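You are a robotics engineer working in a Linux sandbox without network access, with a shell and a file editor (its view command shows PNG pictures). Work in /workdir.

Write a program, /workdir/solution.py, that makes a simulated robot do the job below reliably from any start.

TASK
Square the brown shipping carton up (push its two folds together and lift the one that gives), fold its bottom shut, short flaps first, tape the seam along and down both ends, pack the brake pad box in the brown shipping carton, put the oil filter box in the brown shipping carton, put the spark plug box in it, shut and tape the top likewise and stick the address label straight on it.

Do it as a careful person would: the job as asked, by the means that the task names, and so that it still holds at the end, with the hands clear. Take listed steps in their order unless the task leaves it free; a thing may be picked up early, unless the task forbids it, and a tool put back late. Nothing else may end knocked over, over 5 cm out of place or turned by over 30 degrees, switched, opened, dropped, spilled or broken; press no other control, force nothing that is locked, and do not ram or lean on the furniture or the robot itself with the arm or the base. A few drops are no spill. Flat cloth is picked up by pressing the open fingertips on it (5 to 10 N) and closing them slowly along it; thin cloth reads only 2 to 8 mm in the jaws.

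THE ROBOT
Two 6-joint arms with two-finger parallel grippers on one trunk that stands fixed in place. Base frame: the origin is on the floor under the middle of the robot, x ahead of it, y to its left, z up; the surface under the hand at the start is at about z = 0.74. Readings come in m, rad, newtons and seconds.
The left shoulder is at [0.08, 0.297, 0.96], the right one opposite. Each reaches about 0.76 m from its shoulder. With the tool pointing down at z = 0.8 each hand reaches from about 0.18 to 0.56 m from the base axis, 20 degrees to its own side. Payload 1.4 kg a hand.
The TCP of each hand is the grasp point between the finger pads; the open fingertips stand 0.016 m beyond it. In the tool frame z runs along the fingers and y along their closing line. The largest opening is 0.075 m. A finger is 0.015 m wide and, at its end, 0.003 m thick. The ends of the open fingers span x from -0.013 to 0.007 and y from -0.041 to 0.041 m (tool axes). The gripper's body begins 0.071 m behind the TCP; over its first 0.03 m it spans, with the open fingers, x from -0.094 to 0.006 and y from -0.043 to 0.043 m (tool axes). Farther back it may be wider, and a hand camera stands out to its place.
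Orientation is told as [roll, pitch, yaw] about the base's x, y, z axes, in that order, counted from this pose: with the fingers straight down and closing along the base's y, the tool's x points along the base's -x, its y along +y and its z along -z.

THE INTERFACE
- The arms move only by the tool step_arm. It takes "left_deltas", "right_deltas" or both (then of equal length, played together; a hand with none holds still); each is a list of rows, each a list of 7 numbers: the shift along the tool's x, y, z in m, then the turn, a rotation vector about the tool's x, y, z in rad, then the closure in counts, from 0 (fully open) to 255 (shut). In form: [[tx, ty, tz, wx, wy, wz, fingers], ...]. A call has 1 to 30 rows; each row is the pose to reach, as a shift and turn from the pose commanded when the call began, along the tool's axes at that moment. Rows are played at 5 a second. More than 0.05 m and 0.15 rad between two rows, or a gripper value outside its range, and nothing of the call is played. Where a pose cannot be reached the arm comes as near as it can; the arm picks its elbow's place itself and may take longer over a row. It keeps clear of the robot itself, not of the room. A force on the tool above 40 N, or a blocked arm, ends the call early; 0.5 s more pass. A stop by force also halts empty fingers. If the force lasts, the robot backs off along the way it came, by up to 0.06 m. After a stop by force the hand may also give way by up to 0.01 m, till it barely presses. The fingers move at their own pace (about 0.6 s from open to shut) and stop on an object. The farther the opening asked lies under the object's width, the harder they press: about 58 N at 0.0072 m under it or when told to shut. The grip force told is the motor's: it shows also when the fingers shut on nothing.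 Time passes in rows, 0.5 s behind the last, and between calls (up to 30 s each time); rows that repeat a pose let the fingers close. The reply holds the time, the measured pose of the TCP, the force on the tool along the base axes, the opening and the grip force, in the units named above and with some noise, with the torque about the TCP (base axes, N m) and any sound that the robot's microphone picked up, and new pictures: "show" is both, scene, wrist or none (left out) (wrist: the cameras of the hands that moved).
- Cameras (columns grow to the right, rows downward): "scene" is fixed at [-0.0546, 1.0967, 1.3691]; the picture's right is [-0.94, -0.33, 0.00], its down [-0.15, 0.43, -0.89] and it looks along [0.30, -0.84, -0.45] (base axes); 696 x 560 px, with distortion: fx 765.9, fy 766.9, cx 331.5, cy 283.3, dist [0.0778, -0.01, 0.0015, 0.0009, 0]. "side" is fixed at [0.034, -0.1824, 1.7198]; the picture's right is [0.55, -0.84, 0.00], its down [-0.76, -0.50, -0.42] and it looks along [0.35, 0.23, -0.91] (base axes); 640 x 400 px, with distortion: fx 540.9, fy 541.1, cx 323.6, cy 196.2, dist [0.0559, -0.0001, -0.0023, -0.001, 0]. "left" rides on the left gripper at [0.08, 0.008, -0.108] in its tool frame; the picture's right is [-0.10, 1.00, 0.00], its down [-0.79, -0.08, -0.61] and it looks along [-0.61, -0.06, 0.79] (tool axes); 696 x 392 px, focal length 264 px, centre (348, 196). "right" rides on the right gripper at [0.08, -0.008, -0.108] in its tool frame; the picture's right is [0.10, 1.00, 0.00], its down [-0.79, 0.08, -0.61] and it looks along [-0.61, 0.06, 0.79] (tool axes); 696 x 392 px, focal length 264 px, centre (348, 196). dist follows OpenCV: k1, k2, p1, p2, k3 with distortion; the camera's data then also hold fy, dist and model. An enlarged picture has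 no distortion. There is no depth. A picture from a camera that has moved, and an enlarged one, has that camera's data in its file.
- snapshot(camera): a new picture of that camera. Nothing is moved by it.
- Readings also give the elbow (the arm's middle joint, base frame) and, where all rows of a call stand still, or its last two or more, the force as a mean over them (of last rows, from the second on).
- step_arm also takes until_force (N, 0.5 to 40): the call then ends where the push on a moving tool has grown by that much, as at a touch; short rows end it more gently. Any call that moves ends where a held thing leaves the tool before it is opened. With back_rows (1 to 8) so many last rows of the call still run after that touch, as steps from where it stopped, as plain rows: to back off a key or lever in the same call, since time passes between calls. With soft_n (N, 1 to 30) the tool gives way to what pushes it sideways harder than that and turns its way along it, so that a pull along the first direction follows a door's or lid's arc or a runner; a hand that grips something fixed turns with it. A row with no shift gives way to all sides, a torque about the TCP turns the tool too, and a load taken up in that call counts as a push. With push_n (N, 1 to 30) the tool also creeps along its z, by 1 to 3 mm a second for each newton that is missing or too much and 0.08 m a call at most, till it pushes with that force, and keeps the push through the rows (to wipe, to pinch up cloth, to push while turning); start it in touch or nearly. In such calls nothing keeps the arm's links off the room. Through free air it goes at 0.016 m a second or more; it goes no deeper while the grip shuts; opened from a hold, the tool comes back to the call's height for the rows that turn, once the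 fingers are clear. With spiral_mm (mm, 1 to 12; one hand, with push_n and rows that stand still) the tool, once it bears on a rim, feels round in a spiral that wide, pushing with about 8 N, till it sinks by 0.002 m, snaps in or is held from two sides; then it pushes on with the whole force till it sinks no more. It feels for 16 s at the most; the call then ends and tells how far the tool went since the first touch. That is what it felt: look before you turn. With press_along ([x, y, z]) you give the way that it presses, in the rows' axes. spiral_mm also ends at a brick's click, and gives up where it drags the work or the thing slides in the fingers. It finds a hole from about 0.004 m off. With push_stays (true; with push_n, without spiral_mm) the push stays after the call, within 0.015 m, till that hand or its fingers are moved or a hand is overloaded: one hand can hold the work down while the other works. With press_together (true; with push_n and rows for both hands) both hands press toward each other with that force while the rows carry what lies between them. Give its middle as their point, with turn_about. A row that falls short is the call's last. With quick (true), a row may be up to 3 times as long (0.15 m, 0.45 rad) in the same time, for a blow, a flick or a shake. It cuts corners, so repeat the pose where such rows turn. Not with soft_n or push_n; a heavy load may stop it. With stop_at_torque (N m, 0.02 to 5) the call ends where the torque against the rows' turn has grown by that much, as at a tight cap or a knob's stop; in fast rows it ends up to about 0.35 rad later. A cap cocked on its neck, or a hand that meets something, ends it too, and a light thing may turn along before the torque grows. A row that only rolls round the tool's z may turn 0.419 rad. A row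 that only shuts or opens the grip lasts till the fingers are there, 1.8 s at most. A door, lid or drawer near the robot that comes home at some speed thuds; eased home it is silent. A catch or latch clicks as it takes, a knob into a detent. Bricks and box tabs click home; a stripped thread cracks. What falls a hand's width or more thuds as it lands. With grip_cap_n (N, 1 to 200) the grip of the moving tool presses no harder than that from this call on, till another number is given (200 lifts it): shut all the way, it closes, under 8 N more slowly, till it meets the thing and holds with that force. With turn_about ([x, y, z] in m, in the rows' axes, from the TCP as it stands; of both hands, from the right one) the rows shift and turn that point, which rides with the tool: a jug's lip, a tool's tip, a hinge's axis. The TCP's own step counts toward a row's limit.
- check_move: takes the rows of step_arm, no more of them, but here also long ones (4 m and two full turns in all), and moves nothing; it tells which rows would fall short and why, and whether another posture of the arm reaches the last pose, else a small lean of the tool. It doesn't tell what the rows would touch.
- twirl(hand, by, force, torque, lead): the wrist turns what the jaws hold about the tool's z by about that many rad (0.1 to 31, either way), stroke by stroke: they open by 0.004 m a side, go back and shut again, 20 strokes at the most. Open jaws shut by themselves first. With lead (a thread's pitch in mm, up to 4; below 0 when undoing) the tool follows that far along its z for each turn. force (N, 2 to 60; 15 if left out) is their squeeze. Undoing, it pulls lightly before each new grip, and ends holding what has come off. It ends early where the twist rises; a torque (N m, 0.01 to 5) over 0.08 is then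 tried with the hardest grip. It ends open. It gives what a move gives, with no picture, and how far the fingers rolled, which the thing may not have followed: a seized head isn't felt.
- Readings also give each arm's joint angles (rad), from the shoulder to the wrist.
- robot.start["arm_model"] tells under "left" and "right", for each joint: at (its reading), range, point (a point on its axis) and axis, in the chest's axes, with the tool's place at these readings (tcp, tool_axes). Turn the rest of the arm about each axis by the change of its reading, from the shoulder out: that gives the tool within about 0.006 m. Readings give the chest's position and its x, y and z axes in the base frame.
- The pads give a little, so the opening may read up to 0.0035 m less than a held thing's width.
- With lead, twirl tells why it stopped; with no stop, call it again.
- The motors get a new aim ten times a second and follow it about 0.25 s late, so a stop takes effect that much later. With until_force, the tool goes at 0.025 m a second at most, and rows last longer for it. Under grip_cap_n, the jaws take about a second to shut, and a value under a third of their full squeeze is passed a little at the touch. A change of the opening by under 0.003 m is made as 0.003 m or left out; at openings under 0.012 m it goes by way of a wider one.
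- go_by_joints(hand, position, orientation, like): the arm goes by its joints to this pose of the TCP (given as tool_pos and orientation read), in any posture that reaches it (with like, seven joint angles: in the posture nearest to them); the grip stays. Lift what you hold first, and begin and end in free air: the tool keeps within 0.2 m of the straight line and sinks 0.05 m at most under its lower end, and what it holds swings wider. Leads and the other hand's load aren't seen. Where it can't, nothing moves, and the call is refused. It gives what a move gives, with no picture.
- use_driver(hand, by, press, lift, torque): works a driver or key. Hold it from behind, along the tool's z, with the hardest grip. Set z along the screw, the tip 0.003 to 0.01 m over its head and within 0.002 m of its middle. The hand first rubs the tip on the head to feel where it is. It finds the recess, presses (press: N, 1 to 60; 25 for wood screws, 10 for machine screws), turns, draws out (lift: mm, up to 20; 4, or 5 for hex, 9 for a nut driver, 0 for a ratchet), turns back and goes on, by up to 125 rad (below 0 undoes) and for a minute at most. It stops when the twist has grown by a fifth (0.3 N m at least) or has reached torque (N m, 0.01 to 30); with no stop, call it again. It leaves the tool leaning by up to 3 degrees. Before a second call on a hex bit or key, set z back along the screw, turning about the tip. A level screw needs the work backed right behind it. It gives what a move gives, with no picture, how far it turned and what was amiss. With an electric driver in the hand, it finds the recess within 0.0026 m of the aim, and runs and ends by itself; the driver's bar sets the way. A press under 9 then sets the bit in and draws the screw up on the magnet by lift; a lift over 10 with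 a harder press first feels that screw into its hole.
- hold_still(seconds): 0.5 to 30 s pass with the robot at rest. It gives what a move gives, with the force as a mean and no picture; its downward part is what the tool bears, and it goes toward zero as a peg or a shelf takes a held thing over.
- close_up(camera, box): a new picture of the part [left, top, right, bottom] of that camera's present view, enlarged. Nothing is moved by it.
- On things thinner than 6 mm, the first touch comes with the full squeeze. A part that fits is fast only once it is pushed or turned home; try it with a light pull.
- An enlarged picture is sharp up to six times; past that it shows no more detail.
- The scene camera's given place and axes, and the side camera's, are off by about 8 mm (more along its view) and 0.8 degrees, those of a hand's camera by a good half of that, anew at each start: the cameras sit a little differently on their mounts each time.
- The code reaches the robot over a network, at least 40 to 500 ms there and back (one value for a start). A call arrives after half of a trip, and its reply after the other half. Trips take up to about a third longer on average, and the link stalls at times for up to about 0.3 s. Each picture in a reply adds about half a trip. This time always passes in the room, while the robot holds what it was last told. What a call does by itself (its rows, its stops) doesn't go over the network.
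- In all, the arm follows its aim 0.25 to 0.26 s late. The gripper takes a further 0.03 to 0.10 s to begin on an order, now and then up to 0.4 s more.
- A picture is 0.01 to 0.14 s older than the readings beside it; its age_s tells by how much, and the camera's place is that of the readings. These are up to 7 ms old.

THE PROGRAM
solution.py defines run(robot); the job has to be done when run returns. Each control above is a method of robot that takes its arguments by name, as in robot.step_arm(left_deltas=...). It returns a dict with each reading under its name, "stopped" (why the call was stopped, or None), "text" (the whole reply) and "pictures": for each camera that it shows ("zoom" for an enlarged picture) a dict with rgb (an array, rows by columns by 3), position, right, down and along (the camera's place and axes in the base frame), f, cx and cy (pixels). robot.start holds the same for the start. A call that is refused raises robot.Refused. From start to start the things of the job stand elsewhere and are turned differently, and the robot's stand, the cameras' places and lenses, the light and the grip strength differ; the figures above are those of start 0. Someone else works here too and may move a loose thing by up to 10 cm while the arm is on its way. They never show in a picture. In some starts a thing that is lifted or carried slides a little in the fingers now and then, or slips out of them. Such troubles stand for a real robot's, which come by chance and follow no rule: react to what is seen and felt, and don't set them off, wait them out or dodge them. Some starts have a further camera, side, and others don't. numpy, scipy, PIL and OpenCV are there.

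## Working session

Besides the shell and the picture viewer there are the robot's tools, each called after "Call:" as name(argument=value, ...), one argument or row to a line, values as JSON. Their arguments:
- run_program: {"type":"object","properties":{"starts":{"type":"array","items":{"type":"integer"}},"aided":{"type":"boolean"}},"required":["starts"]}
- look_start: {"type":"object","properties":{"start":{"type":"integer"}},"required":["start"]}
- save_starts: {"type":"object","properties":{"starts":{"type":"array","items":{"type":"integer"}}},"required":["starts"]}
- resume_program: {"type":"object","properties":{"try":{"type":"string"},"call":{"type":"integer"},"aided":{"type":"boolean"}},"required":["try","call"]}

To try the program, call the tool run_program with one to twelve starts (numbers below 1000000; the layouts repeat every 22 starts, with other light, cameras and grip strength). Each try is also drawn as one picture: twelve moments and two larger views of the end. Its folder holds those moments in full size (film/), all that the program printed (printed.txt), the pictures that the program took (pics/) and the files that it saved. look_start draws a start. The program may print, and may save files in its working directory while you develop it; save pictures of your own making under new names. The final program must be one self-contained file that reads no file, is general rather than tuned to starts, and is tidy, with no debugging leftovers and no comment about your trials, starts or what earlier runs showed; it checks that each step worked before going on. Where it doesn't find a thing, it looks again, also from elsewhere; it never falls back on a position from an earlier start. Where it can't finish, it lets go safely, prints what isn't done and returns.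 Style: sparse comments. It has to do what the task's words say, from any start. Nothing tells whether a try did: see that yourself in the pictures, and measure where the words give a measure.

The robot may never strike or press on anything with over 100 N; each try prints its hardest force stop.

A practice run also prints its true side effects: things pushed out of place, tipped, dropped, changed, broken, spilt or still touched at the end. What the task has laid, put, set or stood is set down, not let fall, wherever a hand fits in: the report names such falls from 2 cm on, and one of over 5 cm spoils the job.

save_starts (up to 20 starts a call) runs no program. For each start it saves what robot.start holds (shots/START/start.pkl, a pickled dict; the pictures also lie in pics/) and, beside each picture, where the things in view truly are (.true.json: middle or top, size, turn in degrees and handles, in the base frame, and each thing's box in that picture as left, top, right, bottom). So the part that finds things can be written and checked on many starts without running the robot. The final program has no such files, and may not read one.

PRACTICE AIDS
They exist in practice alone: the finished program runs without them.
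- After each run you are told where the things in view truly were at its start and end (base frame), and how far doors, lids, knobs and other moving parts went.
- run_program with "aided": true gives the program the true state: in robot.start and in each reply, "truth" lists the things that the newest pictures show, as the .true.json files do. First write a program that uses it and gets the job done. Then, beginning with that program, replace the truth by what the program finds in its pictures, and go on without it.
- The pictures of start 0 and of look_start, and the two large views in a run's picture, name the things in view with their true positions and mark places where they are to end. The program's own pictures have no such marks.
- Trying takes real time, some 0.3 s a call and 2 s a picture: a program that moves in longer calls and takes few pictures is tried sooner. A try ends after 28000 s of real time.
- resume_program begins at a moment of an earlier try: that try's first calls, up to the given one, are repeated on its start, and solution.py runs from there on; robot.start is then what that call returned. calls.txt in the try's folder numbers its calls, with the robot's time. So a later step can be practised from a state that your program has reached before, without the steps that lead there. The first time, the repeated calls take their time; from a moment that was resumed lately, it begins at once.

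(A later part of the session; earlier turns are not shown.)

```bash
cd /workdir; cat src/g_eyes.py src/f_models.py src/d_things.py
```

```text
# ---------------------------------------------------------------- looking

RACK = np.array([(-0.025, y, -0.066, 0.011) for y in np.linspace(-0.04, 0.04, 9)])
YAWS = {"carton": (-45, 61), "gun": (-45, 76), "feeder": (-30, 31)}
# Where the left hand looks from: place, and yaw, pitch and roll in degrees. The right hand mirrors it.
LOOKOUTS = [{side: pose((x, SIGN[side] * (y + 0.04) - 0.04, z), rx(SIGN[side] * rad(roll)) @ down(SIGN[side] * rad(yaw), rad(pitch)))
             for side in SIDES}
            for x, y, z, yaw, pitch, roll in ((0.26, 0.42, 0.98, 20, 0, 0), (0.42, 0.42, 0.96, -35, 0, 10), (0.44, 0.24, 0.97, -95, -5, -10),
                                              (0.42, 0.14, 0.93, -20, 15, -40), (0.27, 0.14, 0.99, -15, 0, 0), (0.36, 0.27, 0.9, -30, 20, 25),
                                              (0.36, 0.22, 0.9, -30, 42, 0))]


class Eyes:
    def __init__(self, body):
        self.body, self.things, self.placed = body, models(), []
        self.carton, self.fast, self.views, self.lens, self.tints = None, set(), [], {}, {}
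        self.flaws = {side: Unknown(USUAL_FLAWS, FLAW_SPREAD) for side in SIDES}
        self.mounts = {camera: Unknown(np.zeros(6), vec(3, 3, 6.5, 5, 5, 5) * (0.001 if camera in SIDES else 0.0018))
                       for camera in body.robot.start["pictures"]}

    def view(self, camera, picture=None):
        arms = self.body.arm
        picture = picture or self.body.call("snapshot", camera=camera)["pictures"][camera]
        C = pose(picture["position"], axes(picture["along"], x=picture["right"]))
        balls = [arm_balls(side, arm.q, np.vstack([hand_balls(arm.width), RACK]), whole=True) for side, arm in arms.items()]
        balls = np.vstack([centres[0] for centres, _ in balls]), np.concatenate([radii for _, radii in balls])
        if camera not in SIDES:
            return View(picture, [self.mounts[camera], Unknown(np.zeros(6), 0.0001)], lambda mount, play: C @ nudge(mount + play), balls)
        q, M = arms[camera].joints - FLEX * arms[camera].strain, inv(arms[camera].told) @ C
        self.lens[camera] = M
        return View(picture, [self.mounts[camera], self.flaws[camera], Unknown(np.zeros(6), 0.0022)],
                    lambda mount, flaws, play: true_tool(camera, q + play, flaws) @ M @ nudge(mount), balls)

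    def snap(self):
        self.views = [self.view(camera) for camera in self.tints]
        for view, tint in zip(self.views, self.tints.values()):
            view.balance(tint)

    def sight_fingers(self, side, views):
        """Narrows down a hand camera's mount by where its pictures show the open fingertips."""
        mount, light = self.mounts[side], np.percentile([np.exp(view.image[..., 2]) for view in views], 70, axis=0)

        def tips(p):
            return views[0].project([(0.0045, y, 0.014) for y in (-0.0395, 0.0395)], self.lens[side] @ nudge(p))[0].ravel()
        found = []
        for u, v in np.int32(tips(mount.mean).reshape(2, 2)) - 28:
            window = light[v:v + 56, u:u + 56]
            blobs = ndimage.label(window < np.percentile(window, (2, 75)).mean())[0]
            rows, columns = np.nonzero(blobs == np.bincount(blobs[-1], blobs[-1] > 0).argmax())
            found += [u + columns[:25].mean(), v + rows[:25].mean()]
        miss = found - tips(mount.mean)
        if np.abs(miss).max() < 25:
            J = np.array([tips(mount.mean + 1e-5 * e) - tips(mount.mean) for e in np.eye(6)]).T / 1e-5
            mount.trust = mount.trust + J.T @ J
            mount.expect(mount.mean + np.linalg.solve(mount.trust, J.T @ miss))

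    def survey(self):
        body = self.body
        body.boxes["unseen"] = pose((0.8, 0, TABLE)), vec(0.7, 1.2, 0.08)
        views = {camera: [self.view(camera, picture)] for camera, picture in body.robot.start["pictures"].items()}
        for k, lookout in enumerate(LOOKOUTS):
            body.go(**lookout, settle=False)
            for camera in SIDES if k else views:
                views[camera].append(self.view(camera))
        self.calibrate(views)
        for side, arm in body.arm.items():
            arm.flaws = self.flaws[side].value
            arm.locate()
            arm.rest_at(arm.command)
        self.note()
        for name in [name for name in self.placed[1:] if self.things[name].confirmed() < 0.4]:
            self.look(name)

    def calibrate(self, views):
        """Finds all the things, and with them how the cameras sit and how far the arms' readings are off."""
        for camera, own in views.items():
            self.tints[camera] = table_tint(own)
            for view in own:
                view.balance(self.tints[camera])
            if camera in SIDES:
                self.sight_fingers(camera, own)
        self.views = list(itertools.chain(*views.values()))
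        self.search("table", [vec(x, y, 0) for x in (0.15, 0.25, 0.35) for y in (-0.2, -0.1, 0)])
        for names, reaches in ((["carton"], (40, 25, 12, 6)), (["gun", "feeder", "leaflet", *GOODS], (16, 10, 6, 4, 3))):
            for name in names:
                self.search(name, self.seeds(name))
            things = [self.things[name] for name in self.placed]
            fit(self.views, things, list({id(u): u for view in self.views for u in view.unknowns}.values()) + things, reaches)

    def others(self, name):
        return [self.things[other] for other in self.placed if other not in (name, "table")]

    def seeds(self, name):
        """Places all over the table where the pictures show the colour of the thing's first part."""
        thing = self.things[name]
        if name == "leaflet":
            table = self.things["table"].value
            return [table + rz(table[2]) @ vec(x, y, 0) for x in np.arange(0.25, 0.6, 0.04) for y in np.arange(-0.35, 0.36, 0.07)]
        colour = thing.prisms[0].colour
        points = np.vstack([apply(T, prism.edges[:, 0]) for T, prism in thing.parts(np.r_[0, 0, 0, thing.value[3:]]) if prism.colour == colour])
        mark = (points.min(0) + points.max(0)) / 2
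        grid = np.stack([*np.mgrid[0.15:0.95:0.008, -0.85:0.65:0.008], np.full((100, 188), mark[2])], -1)
        votes, voters = np.zeros(grid.shape[:2]), np.full(grid.shape[:2], 0.5)
        for view in self.views:
            pixels, depth = view.project(grid)
            column, row = np.moveaxis(np.clip(pixels, 0, view.size - CELL).astype(int) // CELL, -1, 0)
            free = view.visible(pixels, depth) & (depth < view.render([part for other in self.others(name) for part in other.parts()])[1][row, column] + 0.05)
            votes += free * view.odds[row, column, colour]
            voters += free
        votes *= box_distance(grid, (self.pose("table") @ pose(TABLETOP / 2 * (1, 0, 0)), TABLETOP / 2 + UP)) < -0.01
        votes = ndimage.gaussian_filter(votes / voters, np.median(np.ptp(points, 0)) / 0.02)
        peaks = np.argsort(-(votes * (votes == ndimage.maximum_filter(votes, 9))).ravel())[:4]
        return [np.r_[(spot - rz(yaw) @ mark)[:2], yaw, thing.value[3:]] for spot in grid.reshape(-1, 3)[peaks]
                for yaw in np.radians(np.arange(*YAWS.get(name, (-90, 90)), 15))]

    def search(self, name, seeds):
        thing, steps = self.things[name], vec(0.016, 0.016, 0.12)
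        if name == "carton":
            steps = carton_steps(seeds[0], self.fast) if self.carton else np.r_[steps, np.zeros(10)]
            thing.trust = np.diag(1 / (steps / 2 + 0.003) ** 2)
        # Beside the table, walls and the robot are as grey as the leaflet and the feeder.
        for view in self.views if self.placed else ():
            view.odds[view.render(self.things["table"].parts())[0] < 0, -len(TONES):] = 0.25
        thing.expect(climb(self.views, thing, seeds, steps, self.others(name)))
        self.placed += [name] * (name not in self.placed)

    def refine(self, name, reaches=(12, 6, 3)):
        things = [self.things[name] for name in self.placed]
        fit(self.views, things, [self.things[name]] + [view.unknowns[-1] for view in self.views], reaches)
        return self.things[name].confirmed()

    def find(self, name):
        """Looks for a thing in the last pictures: where it is expected, where it last was, and all over the table."""
        thing, results = self.things[name], []
        guesses = [carton_numbers(self.carton), thing.value] if name == "carton" else [thing.value]
        for method, guess in itertools.product(("edges", "near", "anywhere"), guesses):
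            thing.expect(guess)
            if method != "edges" or name == "carton":
                self.search(name, self.seeds(name) if method == "anywhere" else [guess])
            results.append((self.refine(name), tuple(thing.value)))
            if results[-1][0] > 0.55:
                break
        share, value = max(results)
        thing.expect(value if share > 0.4 else guesses[-1])
        self.share = share  # dev
        if name == "carton" and share > 0.4:
            self.carton = carton_at(thing.value)
        return share > 0.4

    def look(self, name="carton"):
        """Finds a thing anew, if need be from elsewhere, and any other that is no longer where it was."""
        body = self.body
        for lookout in ({}, REST, *({side: shifted(T, 0.06 * UP) for side, T in lookout.items()} for lookout in LOOKOUTS[:4])):
            free = {side: T for side, T in lookout.items() if not body.arm[side].busy() and body.merit(side, [T], alone=False) > 0.5}
            if free:
                body.go(**free, settle=False)
            elif lookout:
                continue
            self.snap()
            if self.find(name):
                break
        else:
            raise Failed(f"the {name} is not to be seen")
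        for other in [other for other in self.placed if other not in (name, "table", "held gun") and self.things[other].confirmed(1) < 0.35]:
            self.find(other)
        self.note()

    def lookouts(self, side, point, target):
        """Hand poses that put its camera at the point with the target in view, beside or between the fingers."""
        cameras = [pose(point, down(yaw, pitch) @ self.lens[side][:3, :3]) for yaw in np.arange(-2.4, 2.5, 0.4) for pitch in (0, 0.3, 0.6)]
        ahead = [apply(inv(C), target) for C in cameras]
        return [C @ inv(self.lens[side]) for C, (x, y, z) in zip(cameras, ahead) if abs(x) < z and -0.55 * z < y < 0.2 * abs(x) - 0.1 * z]

    def pose(self, name):
        return self.carton.level() if name == "carton" else on_table(self.things[name].value)

    def note(self):
        """Hands the things' places on as obstacles for the arms."""
        self.carton = self.carton or carton_at(self.things["carton"].value)
        boxes = {**FIXED, **{"carton " + name: box for name, box in self.carton.panels().items()}}
        for name in self.placed:
            if name in GOODS:
                boxes[name] = self.pose(name) @ pose(GOODS[name] / 2 * UP), GOODS[name] / 2
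            elif name in OBSTACLES:
                boxes.update(OBSTACLES[name](self.pose(name)))
        self.body.boxes = boxes

    def take(self, name):
        self.placed = [other for other in self.placed if other != name]
        self.note()

    def put(self, name, T):
        self.things[name].expect((*T[:2, 3], azimuth(T[:3, 0])))
        self.placed = [other for other in self.placed if not other.endswith(name)] + [name]
        self.note()

    def gun_in_hand(self, H):
        """The hand's pose in the frame of the gun, which may have pivoted in the jaws."""
        gun = self.things["held gun"] = held_gun(self.body.right, H)
        self.placed += ["held gun"] * ("held gun" not in self.placed)
        self.snap()
        pivot = np.eye(6)[4]
        gun.value = climb(self.views, gun, np.linspace(-0.6, 0.6, 13)[:, None] * pivot, 0.05 * pivot, self.others("held gun"))
        if self.refine("held gun") < 0.25:
            raise Failed("the tape gun is not to be seen in the hand")
        return H @ inv(nudge(gun.value))

    def showing(self, points, colour):
        """For each point on or in the carton, how much it looks of this colour in the last pictures, or NaN if it is hidden."""
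        parts, sums = self.things["carton"].parts(), np.zeros((2, len(points)))
        for view in self.views:
            pixels, depth = view.project(points)
            weight = view.visible(pixels, depth) * (cast(view.T[:3, 3], view.rays(pixels), parts)[0] > depth - 0.004) * (view.focal[0] / depth) ** 2
            sums += weight * view.likeness(view.sample(pixels[None]))[0, :, COLOURS.index(colour)], weight
        return sums[0] / np.where(sums[1] > 0, sums[1], np.nan)


# ---------------------------------------------------------------- models of the things

FLAPS = [(wall, end) for end in END for wall in HINGE]


def on_table(p):
    return pose((p[0], p[1], TABLE), rz(p[2]))


def rigid(spread, prisms, offset=np.eye(4)):
    return Thing(np.zeros(3), spread, prisms, lambda p: [on_table(p) @ offset] * len(prisms))


def gun_prisms():
    return [drum(ROLL, ROLL_RADIUS, 0.024, "tape"), drum(ROLL + 0.024 * UP, 0.037, 0.0005, "red"),
            block(vec(0.0635, 0.0095, 0.0145), "red", (0.0015, 0, 0.0295)), drum(ROLLER, ROLLER_RADIUS, 0.026, "dark", 12)]


def carton_at(p):
    """The carton by x, y, yaw, the walls' angle, its quarter turns and the flaps' angles."""
    turns = round(p[4]) % 4
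    height = HEIGHTS[turns] - (turns % 2 == 0) * WIDTH / 2 * (1 - math.sin(p[3]))
    return Carton(on_table(p) @ pose(height * UP, ry(turns * math.pi / 2)), p[3], zip(FLAPS, p[5:]))


def carton_numbers(carton):
    return np.r_[carton.T[:2, 3], azimuth(carton.level()[:3, 0]), carton.angle, carton.turns(), [carton.flaps[flap] for flap in FLAPS]]


def carton_steps(p, fast):
    """Search steps for the carton's numbers; of its flaps, only loose ones at the upper end can have moved."""
    return np.r_[0.016, 0.016, 0.12, 0.12, 0, [0.3 * (round(p[4]) == 2 + END[end] and (wall, end) not in fast) for wall, end in FLAPS]]


def held_gun(arm, H):
    """The gun in the jaws, where it can pivot about their closing line more easily than move otherwise."""
    return Thing(np.zeros(6), (0.004, 0.002, 0.004, 0.02, 0.15, 0.02), gun_prisms(), lambda p: [arm.pose @ nudge(p) @ inv(H)] * 4)


def models():
    """The table's origin is the middle of its front edge, the leaflet's that of its board's foot."""
    flat = np.r_[0, 0, 0, rad(2), np.zeros(9)]
    things = {"table": rigid((0.1, 0.2, 0.2), [block(TABLETOP / 2, "table", TABLETOP / 2 * (1, 0, -1))]),
              "carton": Thing(flat, [0.03, 0.03, 0.3, 0.1, 0.001] + [0.1] * 8, [block(half, "card") for _, half in carton_at(flat).panels().values()],
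                              lambda p: [T for T, _ in carton_at(p).panels().values()]),
              "leaflet": rigid((0.05, 0.05, 0.2), [block(vec(0.001, 0.21, 0.1525), "white", (0, 0, 0.1525))], pose(R=ry(rad(30)))),
              "gun": rigid((0.03, 0.03, 0.3), gun_prisms()),
              "feeder": rigid((0.03, 0.03, 0.3), [block(vec(0.054, 0.059, 0.036), "dark", (0.002, 0, 0.0365)),
                                                  block(LABEL / 2 + (0, 0, 0.0002), "white", (-0.0265, 0, 0.0735))])}
    for (name, size), colour in zip(GOODS.items(), ("red", "blue", "yellow")):
        things[name] = rigid((0.03, 0.03, 0.5), [block(size * (0.5, 0.5, 0.45), colour, size * (0, 0, 0.55))])
    return things


# ---------------------------------------------------------------- the things

BOARD = 0.0037
LENGTH, WIDTH, FLAP = 0.21, 0.15, 0.0765
HINGE = {"front": 0.0506, "back": 0.0506, "left": 0.0467, "right": 0.0467}
LID = HINGE["front"] + BOARD
HEIGHTS = (0.0785, 0.126, 0.0785, 0.0523)
END = {"top": 1.0, "bottom": -1.0}
GOODS = {"brake pad box": vec(0.1, 0.052, 0.028), "oil filter box": vec(0.05, 0.05, 0.042),
         "spark plug box": vec(0.088, 0.025, 0.025)}
TABLETOP = vec(0.633, 1.2, 0.025)
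FEEDER = vec(0.118, 0.12, 0.075)
LABEL = vec(0.114, 0.076, 0.0)

# The gun's frame: origin under the handle's middle, x toward the roller, z up while it lies on its plate.
ROLLER, ROLLER_RADIUS = vec(0.231, -0.036, 0.029), 0.012
ROLL, ROLL_RADIUS = vec(0.128, 0.0255, 0.029), 0.054
GUN_WEIGHT = 4.0
GUN_BALLS = np.array([(x, 0, 0.029, 0.018) for x in np.linspace(-0.05, 0.05, 5)]
                     + [(*(ROLL + 0.038 * heading(a))[:2], z, 0.017) for a in np.arange(8) * math.pi / 4 for z in (0.016, 0.042)]
                     + [(x, y, z, 0.013) for x, y in ((0.229, -0.037), (0.208, -0.02), (0.185, -0.02)) for z in (0.013, 0.029, 0.045)]
                     + [(0.058, y, 0.006, 0.012) for y in (0.0, 0.02, 0.04)])


class Carton:
    """Frame: origin in the middle of the walls, x toward the top, y toward the left wall, z toward the back wall."""

    def __init__(self, T, angle, flaps=None):
        self.T, self.angle = T, angle
        self.flaps = dict(flaps or {(wall, end): 0.0 for wall in HINGE for end in END})

    def corners(self):
        across, rise = vec(0, LENGTH / 2, 0), WIDTH / 2 * vec(0, -math.cos(self.angle), math.sin(self.angle))
        return [across - rise, -across - rise, rise - across, rise + across]

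    def level(self):
        """The frame in the middle with y toward the left wall and z up."""
        return pose(self.T[:3, 3], rz(azimuth(self.T[:3, 1]) - math.pi / 2))

    def floor(self):
        """The frame on the table under the middle of the lying carton's front wall."""
        middle = apply(self.T, sum(self.corners()[:2]) / 2)
        return pose((*middle[:2], TABLE), self.level()[:3, :3])

    def turns(self):
        """Its quarter turns from lying on the front wall."""
        return round(math.atan2(-self.T[2, 0], self.T[2, 2]) / (math.pi / 2)) % 4

    def upper_end(self):
        return "top" if self.T[2, 0] > 0 else "bottom"

    def short_flaps(self):
        return np.degrees([self.flaps[side, self.upper_end()] for side in SIDES])

    def long_wall(self, side):
        """The wall whose flap this hand folds: the left hand takes the far one."""
        return "back" if SIGN[side] * self.T[:3, 2] @ self.level()[:3, 0] > 0 else "front"

    def long_flap(self, side):
        return self.flaps[self.long_wall(side), self.upper_end()]

    def balance(self):
        """The centre of mass in the level frame."""
        centres, areas = zip(*((T[:3, 3], half[0] * half[1]) for T, half in self.panels().values()))
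        return apply(inv(self.level()), np.average(centres, 0, areas)) * (1, 0, 1)

    def panels(self):
        """Boxes of the walls and flaps; their x runs toward the top or the flap's edge, their z points outward."""
        out, corners = {}, self.corners()
        for k, wall in enumerate(("front", "right", "back", "left")):
            a, b = corners[k], corners[(k + 1) % 4]
            normal = np.cross(vec(1, 0, 0), unit(b - a))
            middle, half = (a + b + BOARD * normal) / 2, np.linalg.norm(b - a) / 2
            out[wall] = (self.T @ pose(middle, axes(normal, x=vec(1, 0, 0))), vec(HINGE[wall], half, BOARD / 2))
            for end, sign in END.items():
                fold, straight = self.flaps[wall, end], vec(sign, 0, 0)
                along = straight * math.cos(fold) - normal * math.sin(fold)
                R = axes(normal * math.cos(fold) + straight * math.sin(fold), x=along)
                T = pose(middle + HINGE[wall] * straight + FLAP / 2 * along, R)
                out[f"{wall} {end}"] = (self.T @ T, vec(FLAP / 2, half - 0.003, BOARD / 2))
        return out


def gun_boxes(G):
    return {"gun handle": (G @ pose((0, 0, 0.025)), vec(0.065, 0.012, 0.023)),
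            "gun roll": (G @ pose(ROLL), vec(0.052, 0.052, 0.03)),
            "gun roller": (G @ pose((0.21, -0.02, 0.029)), vec(0.032, 0.03, 0.03))}


def feeder_boxes(F):
    return {"feeder": (F @ pose((0, 0, FEEDER[2] / 2)), FEEDER / 2),
            "feeder label": (F @ pose((-0.03, 0, FEEDER[2])), vec(0.057, 0.04, 0.002))}


def leaflet_boxes(F):
    return {"leaflet": (F @ pose(R=ry(rad(30))) @ pose((0.03, 0, 0.152)), vec(0.03, 0.21, 0.153))}


OBSTACLES = {"gun": gun_boxes, "feeder": feeder_boxes, "leaflet": leaflet_boxes}
```

```bash
cd /workdir; cat src/j_tape.py; sed -n 1,40p src/h_move.py; cat dev/hooks.py
```

```text
# ---------------------------------------------------------------- taping

class Taper(Worker):
    GRASP = pose((0.035, 0, 0.024), down(math.pi, rad(-10)))
    HOLD = tip_at(vec(0, 0.07, LID), down(rad(-90), rad(38)))
    ANCHORS = [tip_at(vec(0.05, 0.02, LID), leaning(down(rad(spin)), heading(rad(way)), rad(lean)))
               for lean in (62, 52, 70) for way in (30, 10, 50) for spin in (-90, -135, -45)]
    # The roller's way: along the seam, over the lid, the handle's lean in degrees, and the push ahead and down.
    NEAR_END = [(-0.119, -0.047, 0, 0, 0), (-0.119, -0.047, 0, 5.5, 0), (-0.119, -0.02, 0, 5, -1), (-0.119, -0.002, 2, 3, -1),
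                (-0.117, 0.016, 5, 1.5, -0.5), (-0.1, 0.015, 10, 1, 0), (-0.097, 0.012, 12, 1, 5)]
    NEAR_HALF = [(-0.07, 0.012, 15, 1, 6), (-0.04, 0.012, 15, 1, 8), (-0.01, 0.012, 15, 1, 9)]
    FAR_HALF = [(0.02, 0.012, 22, 1, 7), (0.05, 0.012, 30, 1, 7), (0.08, 0.012, 38, 1, 7), (0.096, 0.012, 42, 1, 6)]
    FAR_END = [(0.105, 0.012, 42, 1, 1), (0.124, 0.008, 42, 0.5, 0), (0.121, -0.008, 42, -3, 0.5), (0.121, -0.028, 42, -5, 1),
               (0.121, -0.047, 42, -5, 1)]
    CUT = [(0.135, -0.047, 42, 0, 0), (0.16, -0.02, 35, 0.5, 0), (0.19, 0.02, 25, 1, 0), (0.21, 0.04, 20, 1, 0)]

    @staticmethod
    def gun_at(L, along, height, tilt, across=0.0):
        """The gun upright over the seam, with its roller here and its handle leaning ahead by the tilt."""
        R = axes(vec(-1, 0, 0), x=vec(0, -math.sin(rad(tilt)), -math.cos(rad(tilt))))
        return L @ pose(vec(across, along, LID + height), R) @ pose(-ROLLER)

    def seize(self, H):
        body, eyes = self.body, self.eyes
        if body.right.load:
            return
        self.approach("gun", right=shifted(eyes.pose("gun") @ H, 0.06 * UP), grip={"right": 0.06})
        T = eyes.pose("gun") @ H
        body.move(right=shifted(T, 0.008 * UP), speed=0.08)
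        body.settle("right")
        body.move(right=T, speed=0.04)
        if not 0.012 < body.grip("right", SHUT) < 0.03:
            body.grip("right", 0.06)
            raise Failed("the jaws missed the tape gun's handle")
        eyes.take("gun")
        self.hold(H)
        body.move(right=shifted(T, 0.03 * UP), speed=0.05, hold=1)

    def hold(self, H):
        arm, self.H = self.body.right, H
        arm.load, arm.carried = "gun", np.c_[apply(inv(H), GUN_BALLS[:, :3]), GUN_BALLS[:, 3]]
        arm.weight, arm.weight_at, arm.push_at = GUN_WEIGHT, apply(inv(H), (0.12, 0.015, 0.029)), apply(inv(H), ROLLER)

    def lay(self, G):
        body = self.body
        body.go(right=eased("right", shifted(G @ self.H, 0.05 * UP)), settle=False)
        self.hold(self.eyes.gun_in_hand(self.H))
        T = G @ self.H
        body.move(right=shifted(T, 0.02 * UP), speed=0.05, hold=1)
        body.settle("right")
        body.move(right=shifted(T, 0.002 * UP), speed=0.03, hold=1)
        body.right.let_go()
        self.eyes.put("gun", G)
        body.move(right=T, hold=1, rows=2)
        body.grip("right", 0.06)
        body.move(right=eased("right", shifted(T, 0.07 * UP)))
        self.eyes.look("gun")

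    def shift_gun(self, goal):
        G = self.eyes.pose("gun")
        options = [pose((0.03, 0, 0.024), down(0, rad(p))) for p in (30, 15, 45, 0)]
        H, merit = self.body.best("right", options, lambda H: [shifted(F @ H, z * UP) for F in (G, goal) for z in (0, 0.07)], ignore=("gun", "table"))
        print('shift gun', merit)  # dev
        self.seize(H)
        self.lay(goal)

    def hold_flaps(self, L):
        body, T = self.body, L @ self.HOLD
        self.approach("carton", left=shifted(T, 0.09 * UP), grip={"left": OPEN})
        body.move(left=shifted(T, 0.055 * UP), speed=0.08, hold=1)
        body.settle("left")
        body.move(left=shifted(T, 0.035 * UP), speed=0.05)
        body.move(left=T, push={"left": -10 * UP}, speed=0.04, hold=1)
        body.move(push={"left": -12 * UP}, grip={"left": 0.034}, rows=3, hold=2)
        self.carton.flaps.update({(wall, self.carton.upper_end()): math.pi / 2 for wall in HINGE})
        self.eyes.note()
        self.check('held')

    def roll(self, L, way, held=True):
        """Leads the roller along the way; a left hand that holds the carton bears against its push."""
        body, ahead = self.body, L[:3, 1]
        for along, height, tilt, forward, downward in way:
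            push = {"right": forward * ahead - downward * UP}
            if held:
                push["left"] = -12 * UP - 0.6 * forward * ahead
            body.move(right=self.gun_at(L, along, height, tilt, self.across) @ self.H, push=push, speed=0.04, hold=1, rows=2)
            self.across -= 0.7 * apply(inv(L) @ body.right.pose @ inv(self.H), ROLLER)[0]
            self.gun_report(f'{along} {height}')

    def best_anchor(self, L, ignore=()):
        """Where the left fingertips can press the carton on the table, clear of the gun's way down the far end."""
        body = self.body
        way = [solve("right", self.gun_at(L, *row[:3]) @ self.H)[0] for row in (self.FAR_END[1], self.FAR_END[-1], self.CUT[-1])]
        Q = np.array([solve("left", L @ A)[0] for A in self.ANCHORS])
        clear = (np.min([body.room("left", ("",), 0, q)(Q)[:, 0] for q in way], 0) - 0.025) / 0.03
        k, merit = body.best("left", np.argsort(-clear, kind="stable")[:14], lambda k: [shifted(L @ self.ANCHORS[k], 0.03 * UP)],
                             lambda k: clear[k], ignore=ignore, width=0)
        return self.ANCHORS[k], merit

    def anchor(self, L):
        body = self.body
        A, merit = self.best_anchor(L)
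        print('anchor', merit, A[:3, 2])  # dev
        body.go(left=shifted(L @ A, 0.03 * UP), grip={"left": SHUT})
        body.move(left=shifted(L @ A, 0.004 * UP), speed=0.05)
        body.move(push={"left": -12 * UP}, rows=4, hold=1)

    def tape(self):
        body, eyes = self.body, self.eyes
        self.seize(self.GRASP)
        self.hold_flaps(self.carton.level())
        body.go(right=self.gun_at(self.carton.level(), -0.16, -0.04, 0) @ self.H)
        self.hold(eyes.gun_in_hand(self.H))
        if not eyes.find("carton") or min(map(self.carton.long_flap, SIDES)) < rad(72):
            raise Failed("the long flaps are not held down")
        L, self.across = self.carton.level(), 0.0
        body.move(right=self.gun_at(L, -0.135, -0.047, 0) @ self.H)
        body.settle("right")
        self.roll(L, self.NEAR_END + self.NEAR_HALF)
        body.move(left=shifted(body.left.aim, 0.012 * UP), push={"left": STILL}, speed=0.02)
        body.move(left=eased("left", shifted(body.left.aim, 0.04 * UP + 0.07 * L[:3, 1] + 0.03 * L[:3, 0])))
        body.go(left=pose((0.4, 0.45, 1.0), down(0, 0.6)))
        self.roll(L, self.FAR_HALF, held=False)
        self.anchor(L)
        self.roll(L, self.FAR_END + self.CUT)
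        body.move(left=eased("left", shifted(body.left.aim, 0.03 * UP + 0.02 * L[:3, 1])), push=SLACK, speed=0.06)
        body.rest("left")

    def inspect(self):
        """Looks at both ends of the carton and at its lid."""
        body, L = self.body, self.carton.level()
        goals = {}
        for side in SIDES:
            end = SIGN[side] * L[:3, 1]
            target = apply(L, (0, SIGN[side] * LENGTH / 2, LID - 0.02))
            options = [target + reach * (rz(rad(way)) @ end * math.cos(rad(rise)) + UP * math.sin(rad(rise)))
                       for way in (0, 30, -30, 55, -55) for reach in (0.22, 0.28) for rise in (35, 50, 20)]
            goals[side], merit = body.best(side, [T for point in options for T in self.eyes.lookouts(side, point, target)], lambda T: [T], lambda T: 0.8, width=OPEN)
            print('inspect', side, merit, goals[side][:3, 3])  # dev
        body.go(**goals, grip=dict.fromkeys(SIDES, OPEN), settle=False)


# ---------------------------------------------------------------- moving the carton

STILL = np.zeros(3)
SLACK = dict.fromkeys(SIDES, STILL)
FISTS = dict.fromkeys(SIDES, SHUT)


def leaning(R, toward, angle):
    """The orientation with the hand leant over toward a level direction."""
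    return rot(angle * np.cross(UP, toward)) @ R


class Worker:
    def __init__(self, body, eyes):
        self.body, self.eyes = body, eyes

    @property
    def carton(self):
        return self.eyes.carton

    def approach(self, name, left=None, right=None, grip=None):
        """Takes the hands to where their work on a thing begins, and makes sure that it is still there."""
        body, before = self.body, self.eyes.pose(name)
        body.go(left, right, grip)
        aims = [arm.aim for arm in body.arm.values()]
        self.eyes.look(name)
        if not near(before, self.eyes.pose(name), 0.008, 0.1):
            raise Moved(f"the {name} has moved")
        if any(aim is not arm.aim for aim, arm in zip(aims, body.arm.values())):
            body.go(left, right)


class Mover(Worker):
    PINCHES = [(lean, pitch) for lean in (34, 40) for pitch in (45, 55, 35, 62, 25, 68, 15)]

    @staticmethod
    def pinching(side, lean, pitch, off=0.0):
        R = ry(-rad(pitch)) @ rx(-SIGN[side] * rad(lean)) @ DOWN_POSE


import base64, pickle, re, time, builtins, traceback
OUT = []
def print(*a):
    OUT.append(' '.join(map(str, a)))
    if 'LOUD' in globals(): builtins.print(*a)
np.set_printoptions(precision=4, suppress=True, linewidth=200)
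LOG = []
TRUTH = {}
SEEN = {}
COUNT = [0]
_call = Body.call
def note_truth(r):
    if r.get('truth') is not None:
        SEEN.clear(); SEEN.update({t['name'].replace('brown shipping carton ', ''): t for t in r['truth']}); TRUTH.update(SEEN)
def call(self, name, **kw):
    t = time.time()
    r = _call(self, name, **kw)
    COUNT[0] += 1; note_truth(r)
    LOG.append(dict(n=COUNT[0], name=name, kw=kw, r={k: v for k, v in r.items() if k != 'pictures'}, real=time.time() - t,
                    pics={k: {a: b for a, b in p.items() if a != 'rgb'} for k, p in (r.get('pictures') or {}).items()}, aim={s: a.aim.copy() for s, a in self.arm.items()}, pose={s: a.pose for s, a in self.arm.items()}, push={s: a.push for s, a in self.arm.items()}))
    if r.get('stopped') and 'as much as was asked' not in r['stopped']: print('  STOP', COUNT[0], r['stopped'][:90])
    for x in r['text'].split('\n'):
        if not re.match(r'(clock|taken|hardest|stops so|left_|right_|chest|stopped|\w+ joints allow|[\d.]+ times|$)', x): print('  msg', COUNT[0], x[:170])
    return r
Body.call = call
JOB = []
def mark(_, tag):
    job = JOB[0]
    tag = f"{len(MARKS):02d}_{tag.split()[0]}"
    MARKS.append((tag, COUNT[0]))
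    keep = lambda o, drop: {k: plain(v) for k, v in vars(o).items() if k not in drop}
    state = dict(n=COUNT[0], truth=TRUTH, marks=MARKS, arms={s: keep(a, ()) for s, a in job.body.arm.items()}, body=keep(job.body, ('robot', 'arm', 'left', 'right')),
                 eyes=job.eyes.state(), job=keep(job, ('body', 'eyes', *WORKERS)), **{w: keep(getattr(job, w), ('body', 'eyes')) for w in WORKERS})
    pickle.dump(state, open(f'state_{tag}.pkl', 'wb'))
    print('MARK', tag, COUNT[0], 't', next((l['r']['clock'] for l in LOG[::-1] if 'clock' in l['r']), 0))
MARKS = []
WORKERS = ('mover', 'folder', 'taper', 'packer', 'labeller')
def plain(o):
    if type(o).__module__ == Body.__module__ and not isinstance(o, type): return {'@': type(o).__name__, 'v': {k: plain(v) for k, v in vars(o).items()}}
    if isinstance(o, dict): return {k: plain(v) for k, v in o.items()}
    if isinstance(o, list): return [plain(v) for v in o]
    return o
def unplain(d):
    if isinstance(d, dict) and '@' in d:
        o = object.__new__(globals()[d['@']]); vars(o).update({k: unplain(v) for k, v in d['v'].items()}); return o
    if isinstance(d, dict): return {k: unplain(v) for k, v in d.items()}
    if isinstance(d, list): return [unplain(v) for v in d]
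    return d
def restore(job, d):
    COUNT[0] = d['n']; TRUTH.update(d['truth']); MARKS[:] = d['marks']
    for s in SIDES: vars(job.body.arm[s]).update(unplain(d['arms'][s]))
    vars(job.body).update(unplain(d['body'])); vars(job).update(unplain(d['job'])); job.eyes.restore(d['eyes'])
    for w in WORKERS: vars(getattr(job, w)).update(unplain(d[w]))
def begin(robot):
    job = Job(robot); JOB[:] = [job]
    if 'STATE' in globals():
        import zlib
        restore(job, pickle.loads(zlib.decompress(base64.b64decode(STATE))))
    note_truth(robot.start)
    return job
def true_carton(T=None, guess=None):
    T = SEEN if T is None else T
    angle = next((rad(T[k]['now']) if k != 'back wall' else math.pi - rad(T[k]['now']) for k in ('left wall', 'right wall', 'back wall') if k in T), guess.angle if guess else rad(2))
    c = Carton(np.eye(4), angle, guess.flaps if guess else None)
    for w, e in c.flaps:
        if f'{w} {e} flap' in T: c.flaps[w, e] = rad(T[f'{w} {e} flap']['now'])
    A, B = [], []
    for k, (P, _) in c.panels().items():
        n = 'brown shipping carton' if k == 'front' else k + (' flap' if ' ' in k else ' wall')
        if n in T and (k != 'front' or T[n]['size'][2] < 0.01): A.append(P[:3, 3]); B.append(T[n]['centre'])
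    if len(A) < 3: return guess
    A, B = np.array(A), np.array(B)
    R = Rotation.align_vectors(B - B.mean(0), A - A.mean(0))[0].as_matrix()
    c.T = pose(B.mean(0) - R @ A.mean(0), R); c.res = np.abs(apply(c.T, A) - B).max()
    return c
def brief(job, tag=''):
    job = JOB[0]; c = true_carton(guess=job.eyes.carton); b = job.body
    fl = ' '.join(f'{w[0]}{e[0]}={deg(a):.0f}' for (w, e), a in c.flaps.items() if abs(a) > 0.04 and (e == c.upper_end() or abs(deg(a) - 90) > 2.5))
    print(f"#{COUNT[0]} {tag}: th={deg(c.angle):.0f} {fl} c={(1000*c.T[:3,3]).round().astype(int)} yaw={deg(azimuth(c.T[:3,1]))-90:.0f} turn={deg(math.atan2(-c.T[2,0],c.T[2,2])):.0f} tilt={deg(math.asin(c.T[2,1])):.0f} FL={b.left.force.round().astype(int)} FR={b.right.force.round().astype(int)}")
def err(arm): return f"e={np.round(1000*(arm.pose[:3,3]-arm.aim[:3,3]),1)} dq={np.round(np.degrees(arm.q-arm.aim_q),1)} F={arm.force} w={arm.width}"
def zoom(job, cam, pt, size):
    b = job.body
    p = b.robot.start['pictures'].get(cam) if cam in ('scene', 'side') else None
    if p is None: p = b.call('snapshot', camera=cam)['pictures'][cam]
    d = pt - p['position']; z = d @ p['along']; u = p['cx'] + p['f'] * (d @ p['right']) / z; v = p['cy'] + p['f'] * (d @ p['down']) / z
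    w = size * p['f'] / z; h = w * p['rgb'].shape[0] / p['rgb'].shape[1]
    try: b.call('close_up', camera=cam, box=[int(max(0, u - w)), int(max(0, v - h)), int(min(p['rgb'].shape[1], u + w)), int(min(p['rgb'].shape[0], v + h))])
    except b.robot.Refused as e: print(e)
def check(job, tag):
    brief(job, tag + ' ' + ' '.join(f"{s[0]}e={np.round(1000*(a.pose[:3,3]-a.aim[:3,3])).astype(int)}" for s, a in job.body.arm.items()))
Worker.check = Job.check = check
Worker.mark = Job.mark = mark
def unknown_state(u): return {k: v for k, v in vars(u).items() if k in ('value', 'mean', 'trust', 'seen')}
def eyes_state(e):
    return dict(u={g: {n: unknown_state(u) for n, u in getattr(e, g).items() if n != 'held gun'} for g in ('things', 'flaws', 'mounts')},
                rest=plain(dict(placed=[n for n in e.placed if n != 'held gun'], carton=e.carton, fast=set(e.fast), lens=e.lens, tints=e.tints)))
def eyes_restore(e, d):
    for g, us in d['u'].items():
        for n, u in us.items(): vars(getattr(e, g)[n]).update(u)
    vars(e).update(unplain(d['rest']))
Eyes.state, Eyes.restore = eyes_state, eyes_restore
_view, _snap, _find, _gun_in_hand, _survey = Eyes.view, Eyes.snap, Eyes.find, Eyes.gun_in_hand, Eyes.survey
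SHOTS, SNAPS, TAKEN = [], [], [0]
def view(e, camera, picture=None):
    own = picture is None
    picture = picture or e.body.call('snapshot', camera=camera)['pictures'][camera]
    SHOTS.append(dict(n=COUNT[0], cam=camera, index=TAKEN[0] if own else None, pic={k: v for k, v in picture.items() if k != 'rgb' or not own}, truth=dict(TRUTH), seen=list(SEEN),
                      arms={s: dict(pose=a.told, q=a.joints, width=a.width, strain=a.strain) for s, a in e.body.arm.items()}))
    TAKEN[0] += own
    return _view(e, camera, picture)
def snap(e):
    k = len(SHOTS); _snap(e)
    SEEN.update({n: TRUTH[n] for s in SHOTS[k:] for n in s['seen']})
    SNAPS.append(dict(n=COUNT[0], shots=range(k, len(SHOTS)), eyes=e.state(), seen=dict(SEEN), finds=[], H=JOB[0].taper.H if e.body.right.load == 'gun' else None))
def true_numbers(name, T):
    if name in GOODS and name in T: return vec(*T[name]['centre'][:2], rad(T[name]['yaw']))
    if name == 'feeder' and 'label feeder' in T: return vec(*T['label feeder']['centre'][:2], rad(T['label feeder']['yaw'] + 90))
    if name == 'gun' and 'red tape gun' in T: return vec(*T['red tape gun']['handles'][0][:2], rad(T['red tape gun']['yaw']))
def vision_error(name, value, true):
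    d = value - true; d[2] = wrap(d[2], math.pi / 2 if name[0] == 'o' else math.pi if name in GOODS else 2 * math.pi)
    d = np.r_[1000 * d[:2], np.degrees(d[2:])]
    return d.round().astype(int), np.abs(d[:2]).max() > 6 or abs(d[2]) > 4 or (name == 'carton' and (abs(d[3]) > 5 or np.abs(d[4:]).max() > 7))
def find(e, name):
    t = time.time(); guess = e.carton; ok = _find(e, name)
    c = true_carton(guess=guess) if name == 'carton' else None
    true = carton_numbers(c) if c not in (None, guess) else true_numbers(name, SEEN)
    SNAPS[-1]['finds'].append((name, true))
    d, bad = vision_error(name, e.things[name].value, true) if true is not None else (np.r_[1000 * e.things[name].value[:2], np.degrees(e.things[name].value[2:])].round().astype(int), False)
    print(f"{'BAD' if bad or not ok else 'see'} {len(SNAPS) - 1} #{COUNT[0]} {name} {e.share:.2f} {' '.join(map(str, d))} {time.time() - t:.0f}s")
    if 'TRUST' in globals() and true is not None and name in e.placed:
        if name == 'carton' and not (np.abs(d[:5]) > (6, 6, 4, 5, 9)).any() and ok: true[:3] = e.things[name].value[:3]
        if bad or not ok or name == 'carton': e.things[name].expect(true)
        if name == 'carton': e.carton = carton_at(true)
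        return True
    return ok
def gun_in_hand(e, H):
    H2 = _gun_in_hand(e, H); P = e.body.right.pose; g = e.things['held gun']
    print('gun in hand', len(SNAPS) - 1, f'{g.confirmed():.2f}', g.value.round(3), 'roller err', (1000 * (apply(P @ inv(H2), ROLLER) - apply(true_gun(P @ inv(H)), ROLLER))).round() if TRUTH else '')
    return H2
def survey(e):
    _survey(e)
    for n in e.placed:
        true = true_numbers(n, TRUTH); print('survey', n, f'{e.things[n].confirmed():.2f}', e.things[n].value[:3].round(3), vision_error(n, e.things[n].value, true)[0] if true is not None else '')
    for s in SIDES: print('flaws', s, (1000 * e.flaws[s].value).round().astype(int))
Eyes.view, Eyes.snap, Eyes.find, Eyes.gun_in_hand, Eyes.survey = view, snap, find, gun_in_hand, survey
def true_gun(guess):
    g = TRUTH['red tape gun']; h = vec(*g['handles'][0])
    a, b = unit(guess[:3, :3] @ vec(0.094, 0.0175, 0)), unit(g['centre'] - h)
    R = rot(np.cross(a, b)) @ guess[:3, :3]
    return pose(h - R @ vec(0, 0, 0.029), R)
def gun_report(taper, tag):
    if not TRUTH: return brief(taper, tag)
    b = taper.body; L = pose(true_carton(guess=taper.carton).T[:3, 3], taper.carton.level()[:3, :3]); G = b.right.pose @ inv(taper.H)
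    at = lambda G: (1000 * (apply(inv(L), apply(G, ROLLER)) - (0, 0, 0.0543))).round().astype(int)
    brief(taper, f"{tag} read={at(G)} true={at(true_gun(G))}")
Worker.gun_report = gun_report
def save():
    pickle.dump(LOG, open('log.pkl', 'wb')); pickle.dump((SHOTS, SNAPS), open('snaps.pkl', 'wb')); open('out.txt', 'w').write('\n'.join(OUT) + '\n')
    builtins.print(MARKS[-1:], OUT[-1][-200:])
_paths = Body.paths
def paths(self, goals, ignore):
    t = time.time(); r = _paths(self, goals, ignore)
    if not r:
        names = [n for n in self.boxes if not n.startswith(tuple(ignore))] + ['other arm']
        for s, q in goals.items():
            d = self.room(s, ignore)(np.array([self.arm[s].aim_q, q]))
            print(f"  no path {s} {time.time() - t:.1f}s start {names[d[0].argmin()]} {d[0].min():.3f} goal {names[d[1].argmin()]} {d[1].min():.3f} slack {min((q - LOW).min(), (HIGH - q).min()):.2f}")
    return r
Body.paths = paths
```

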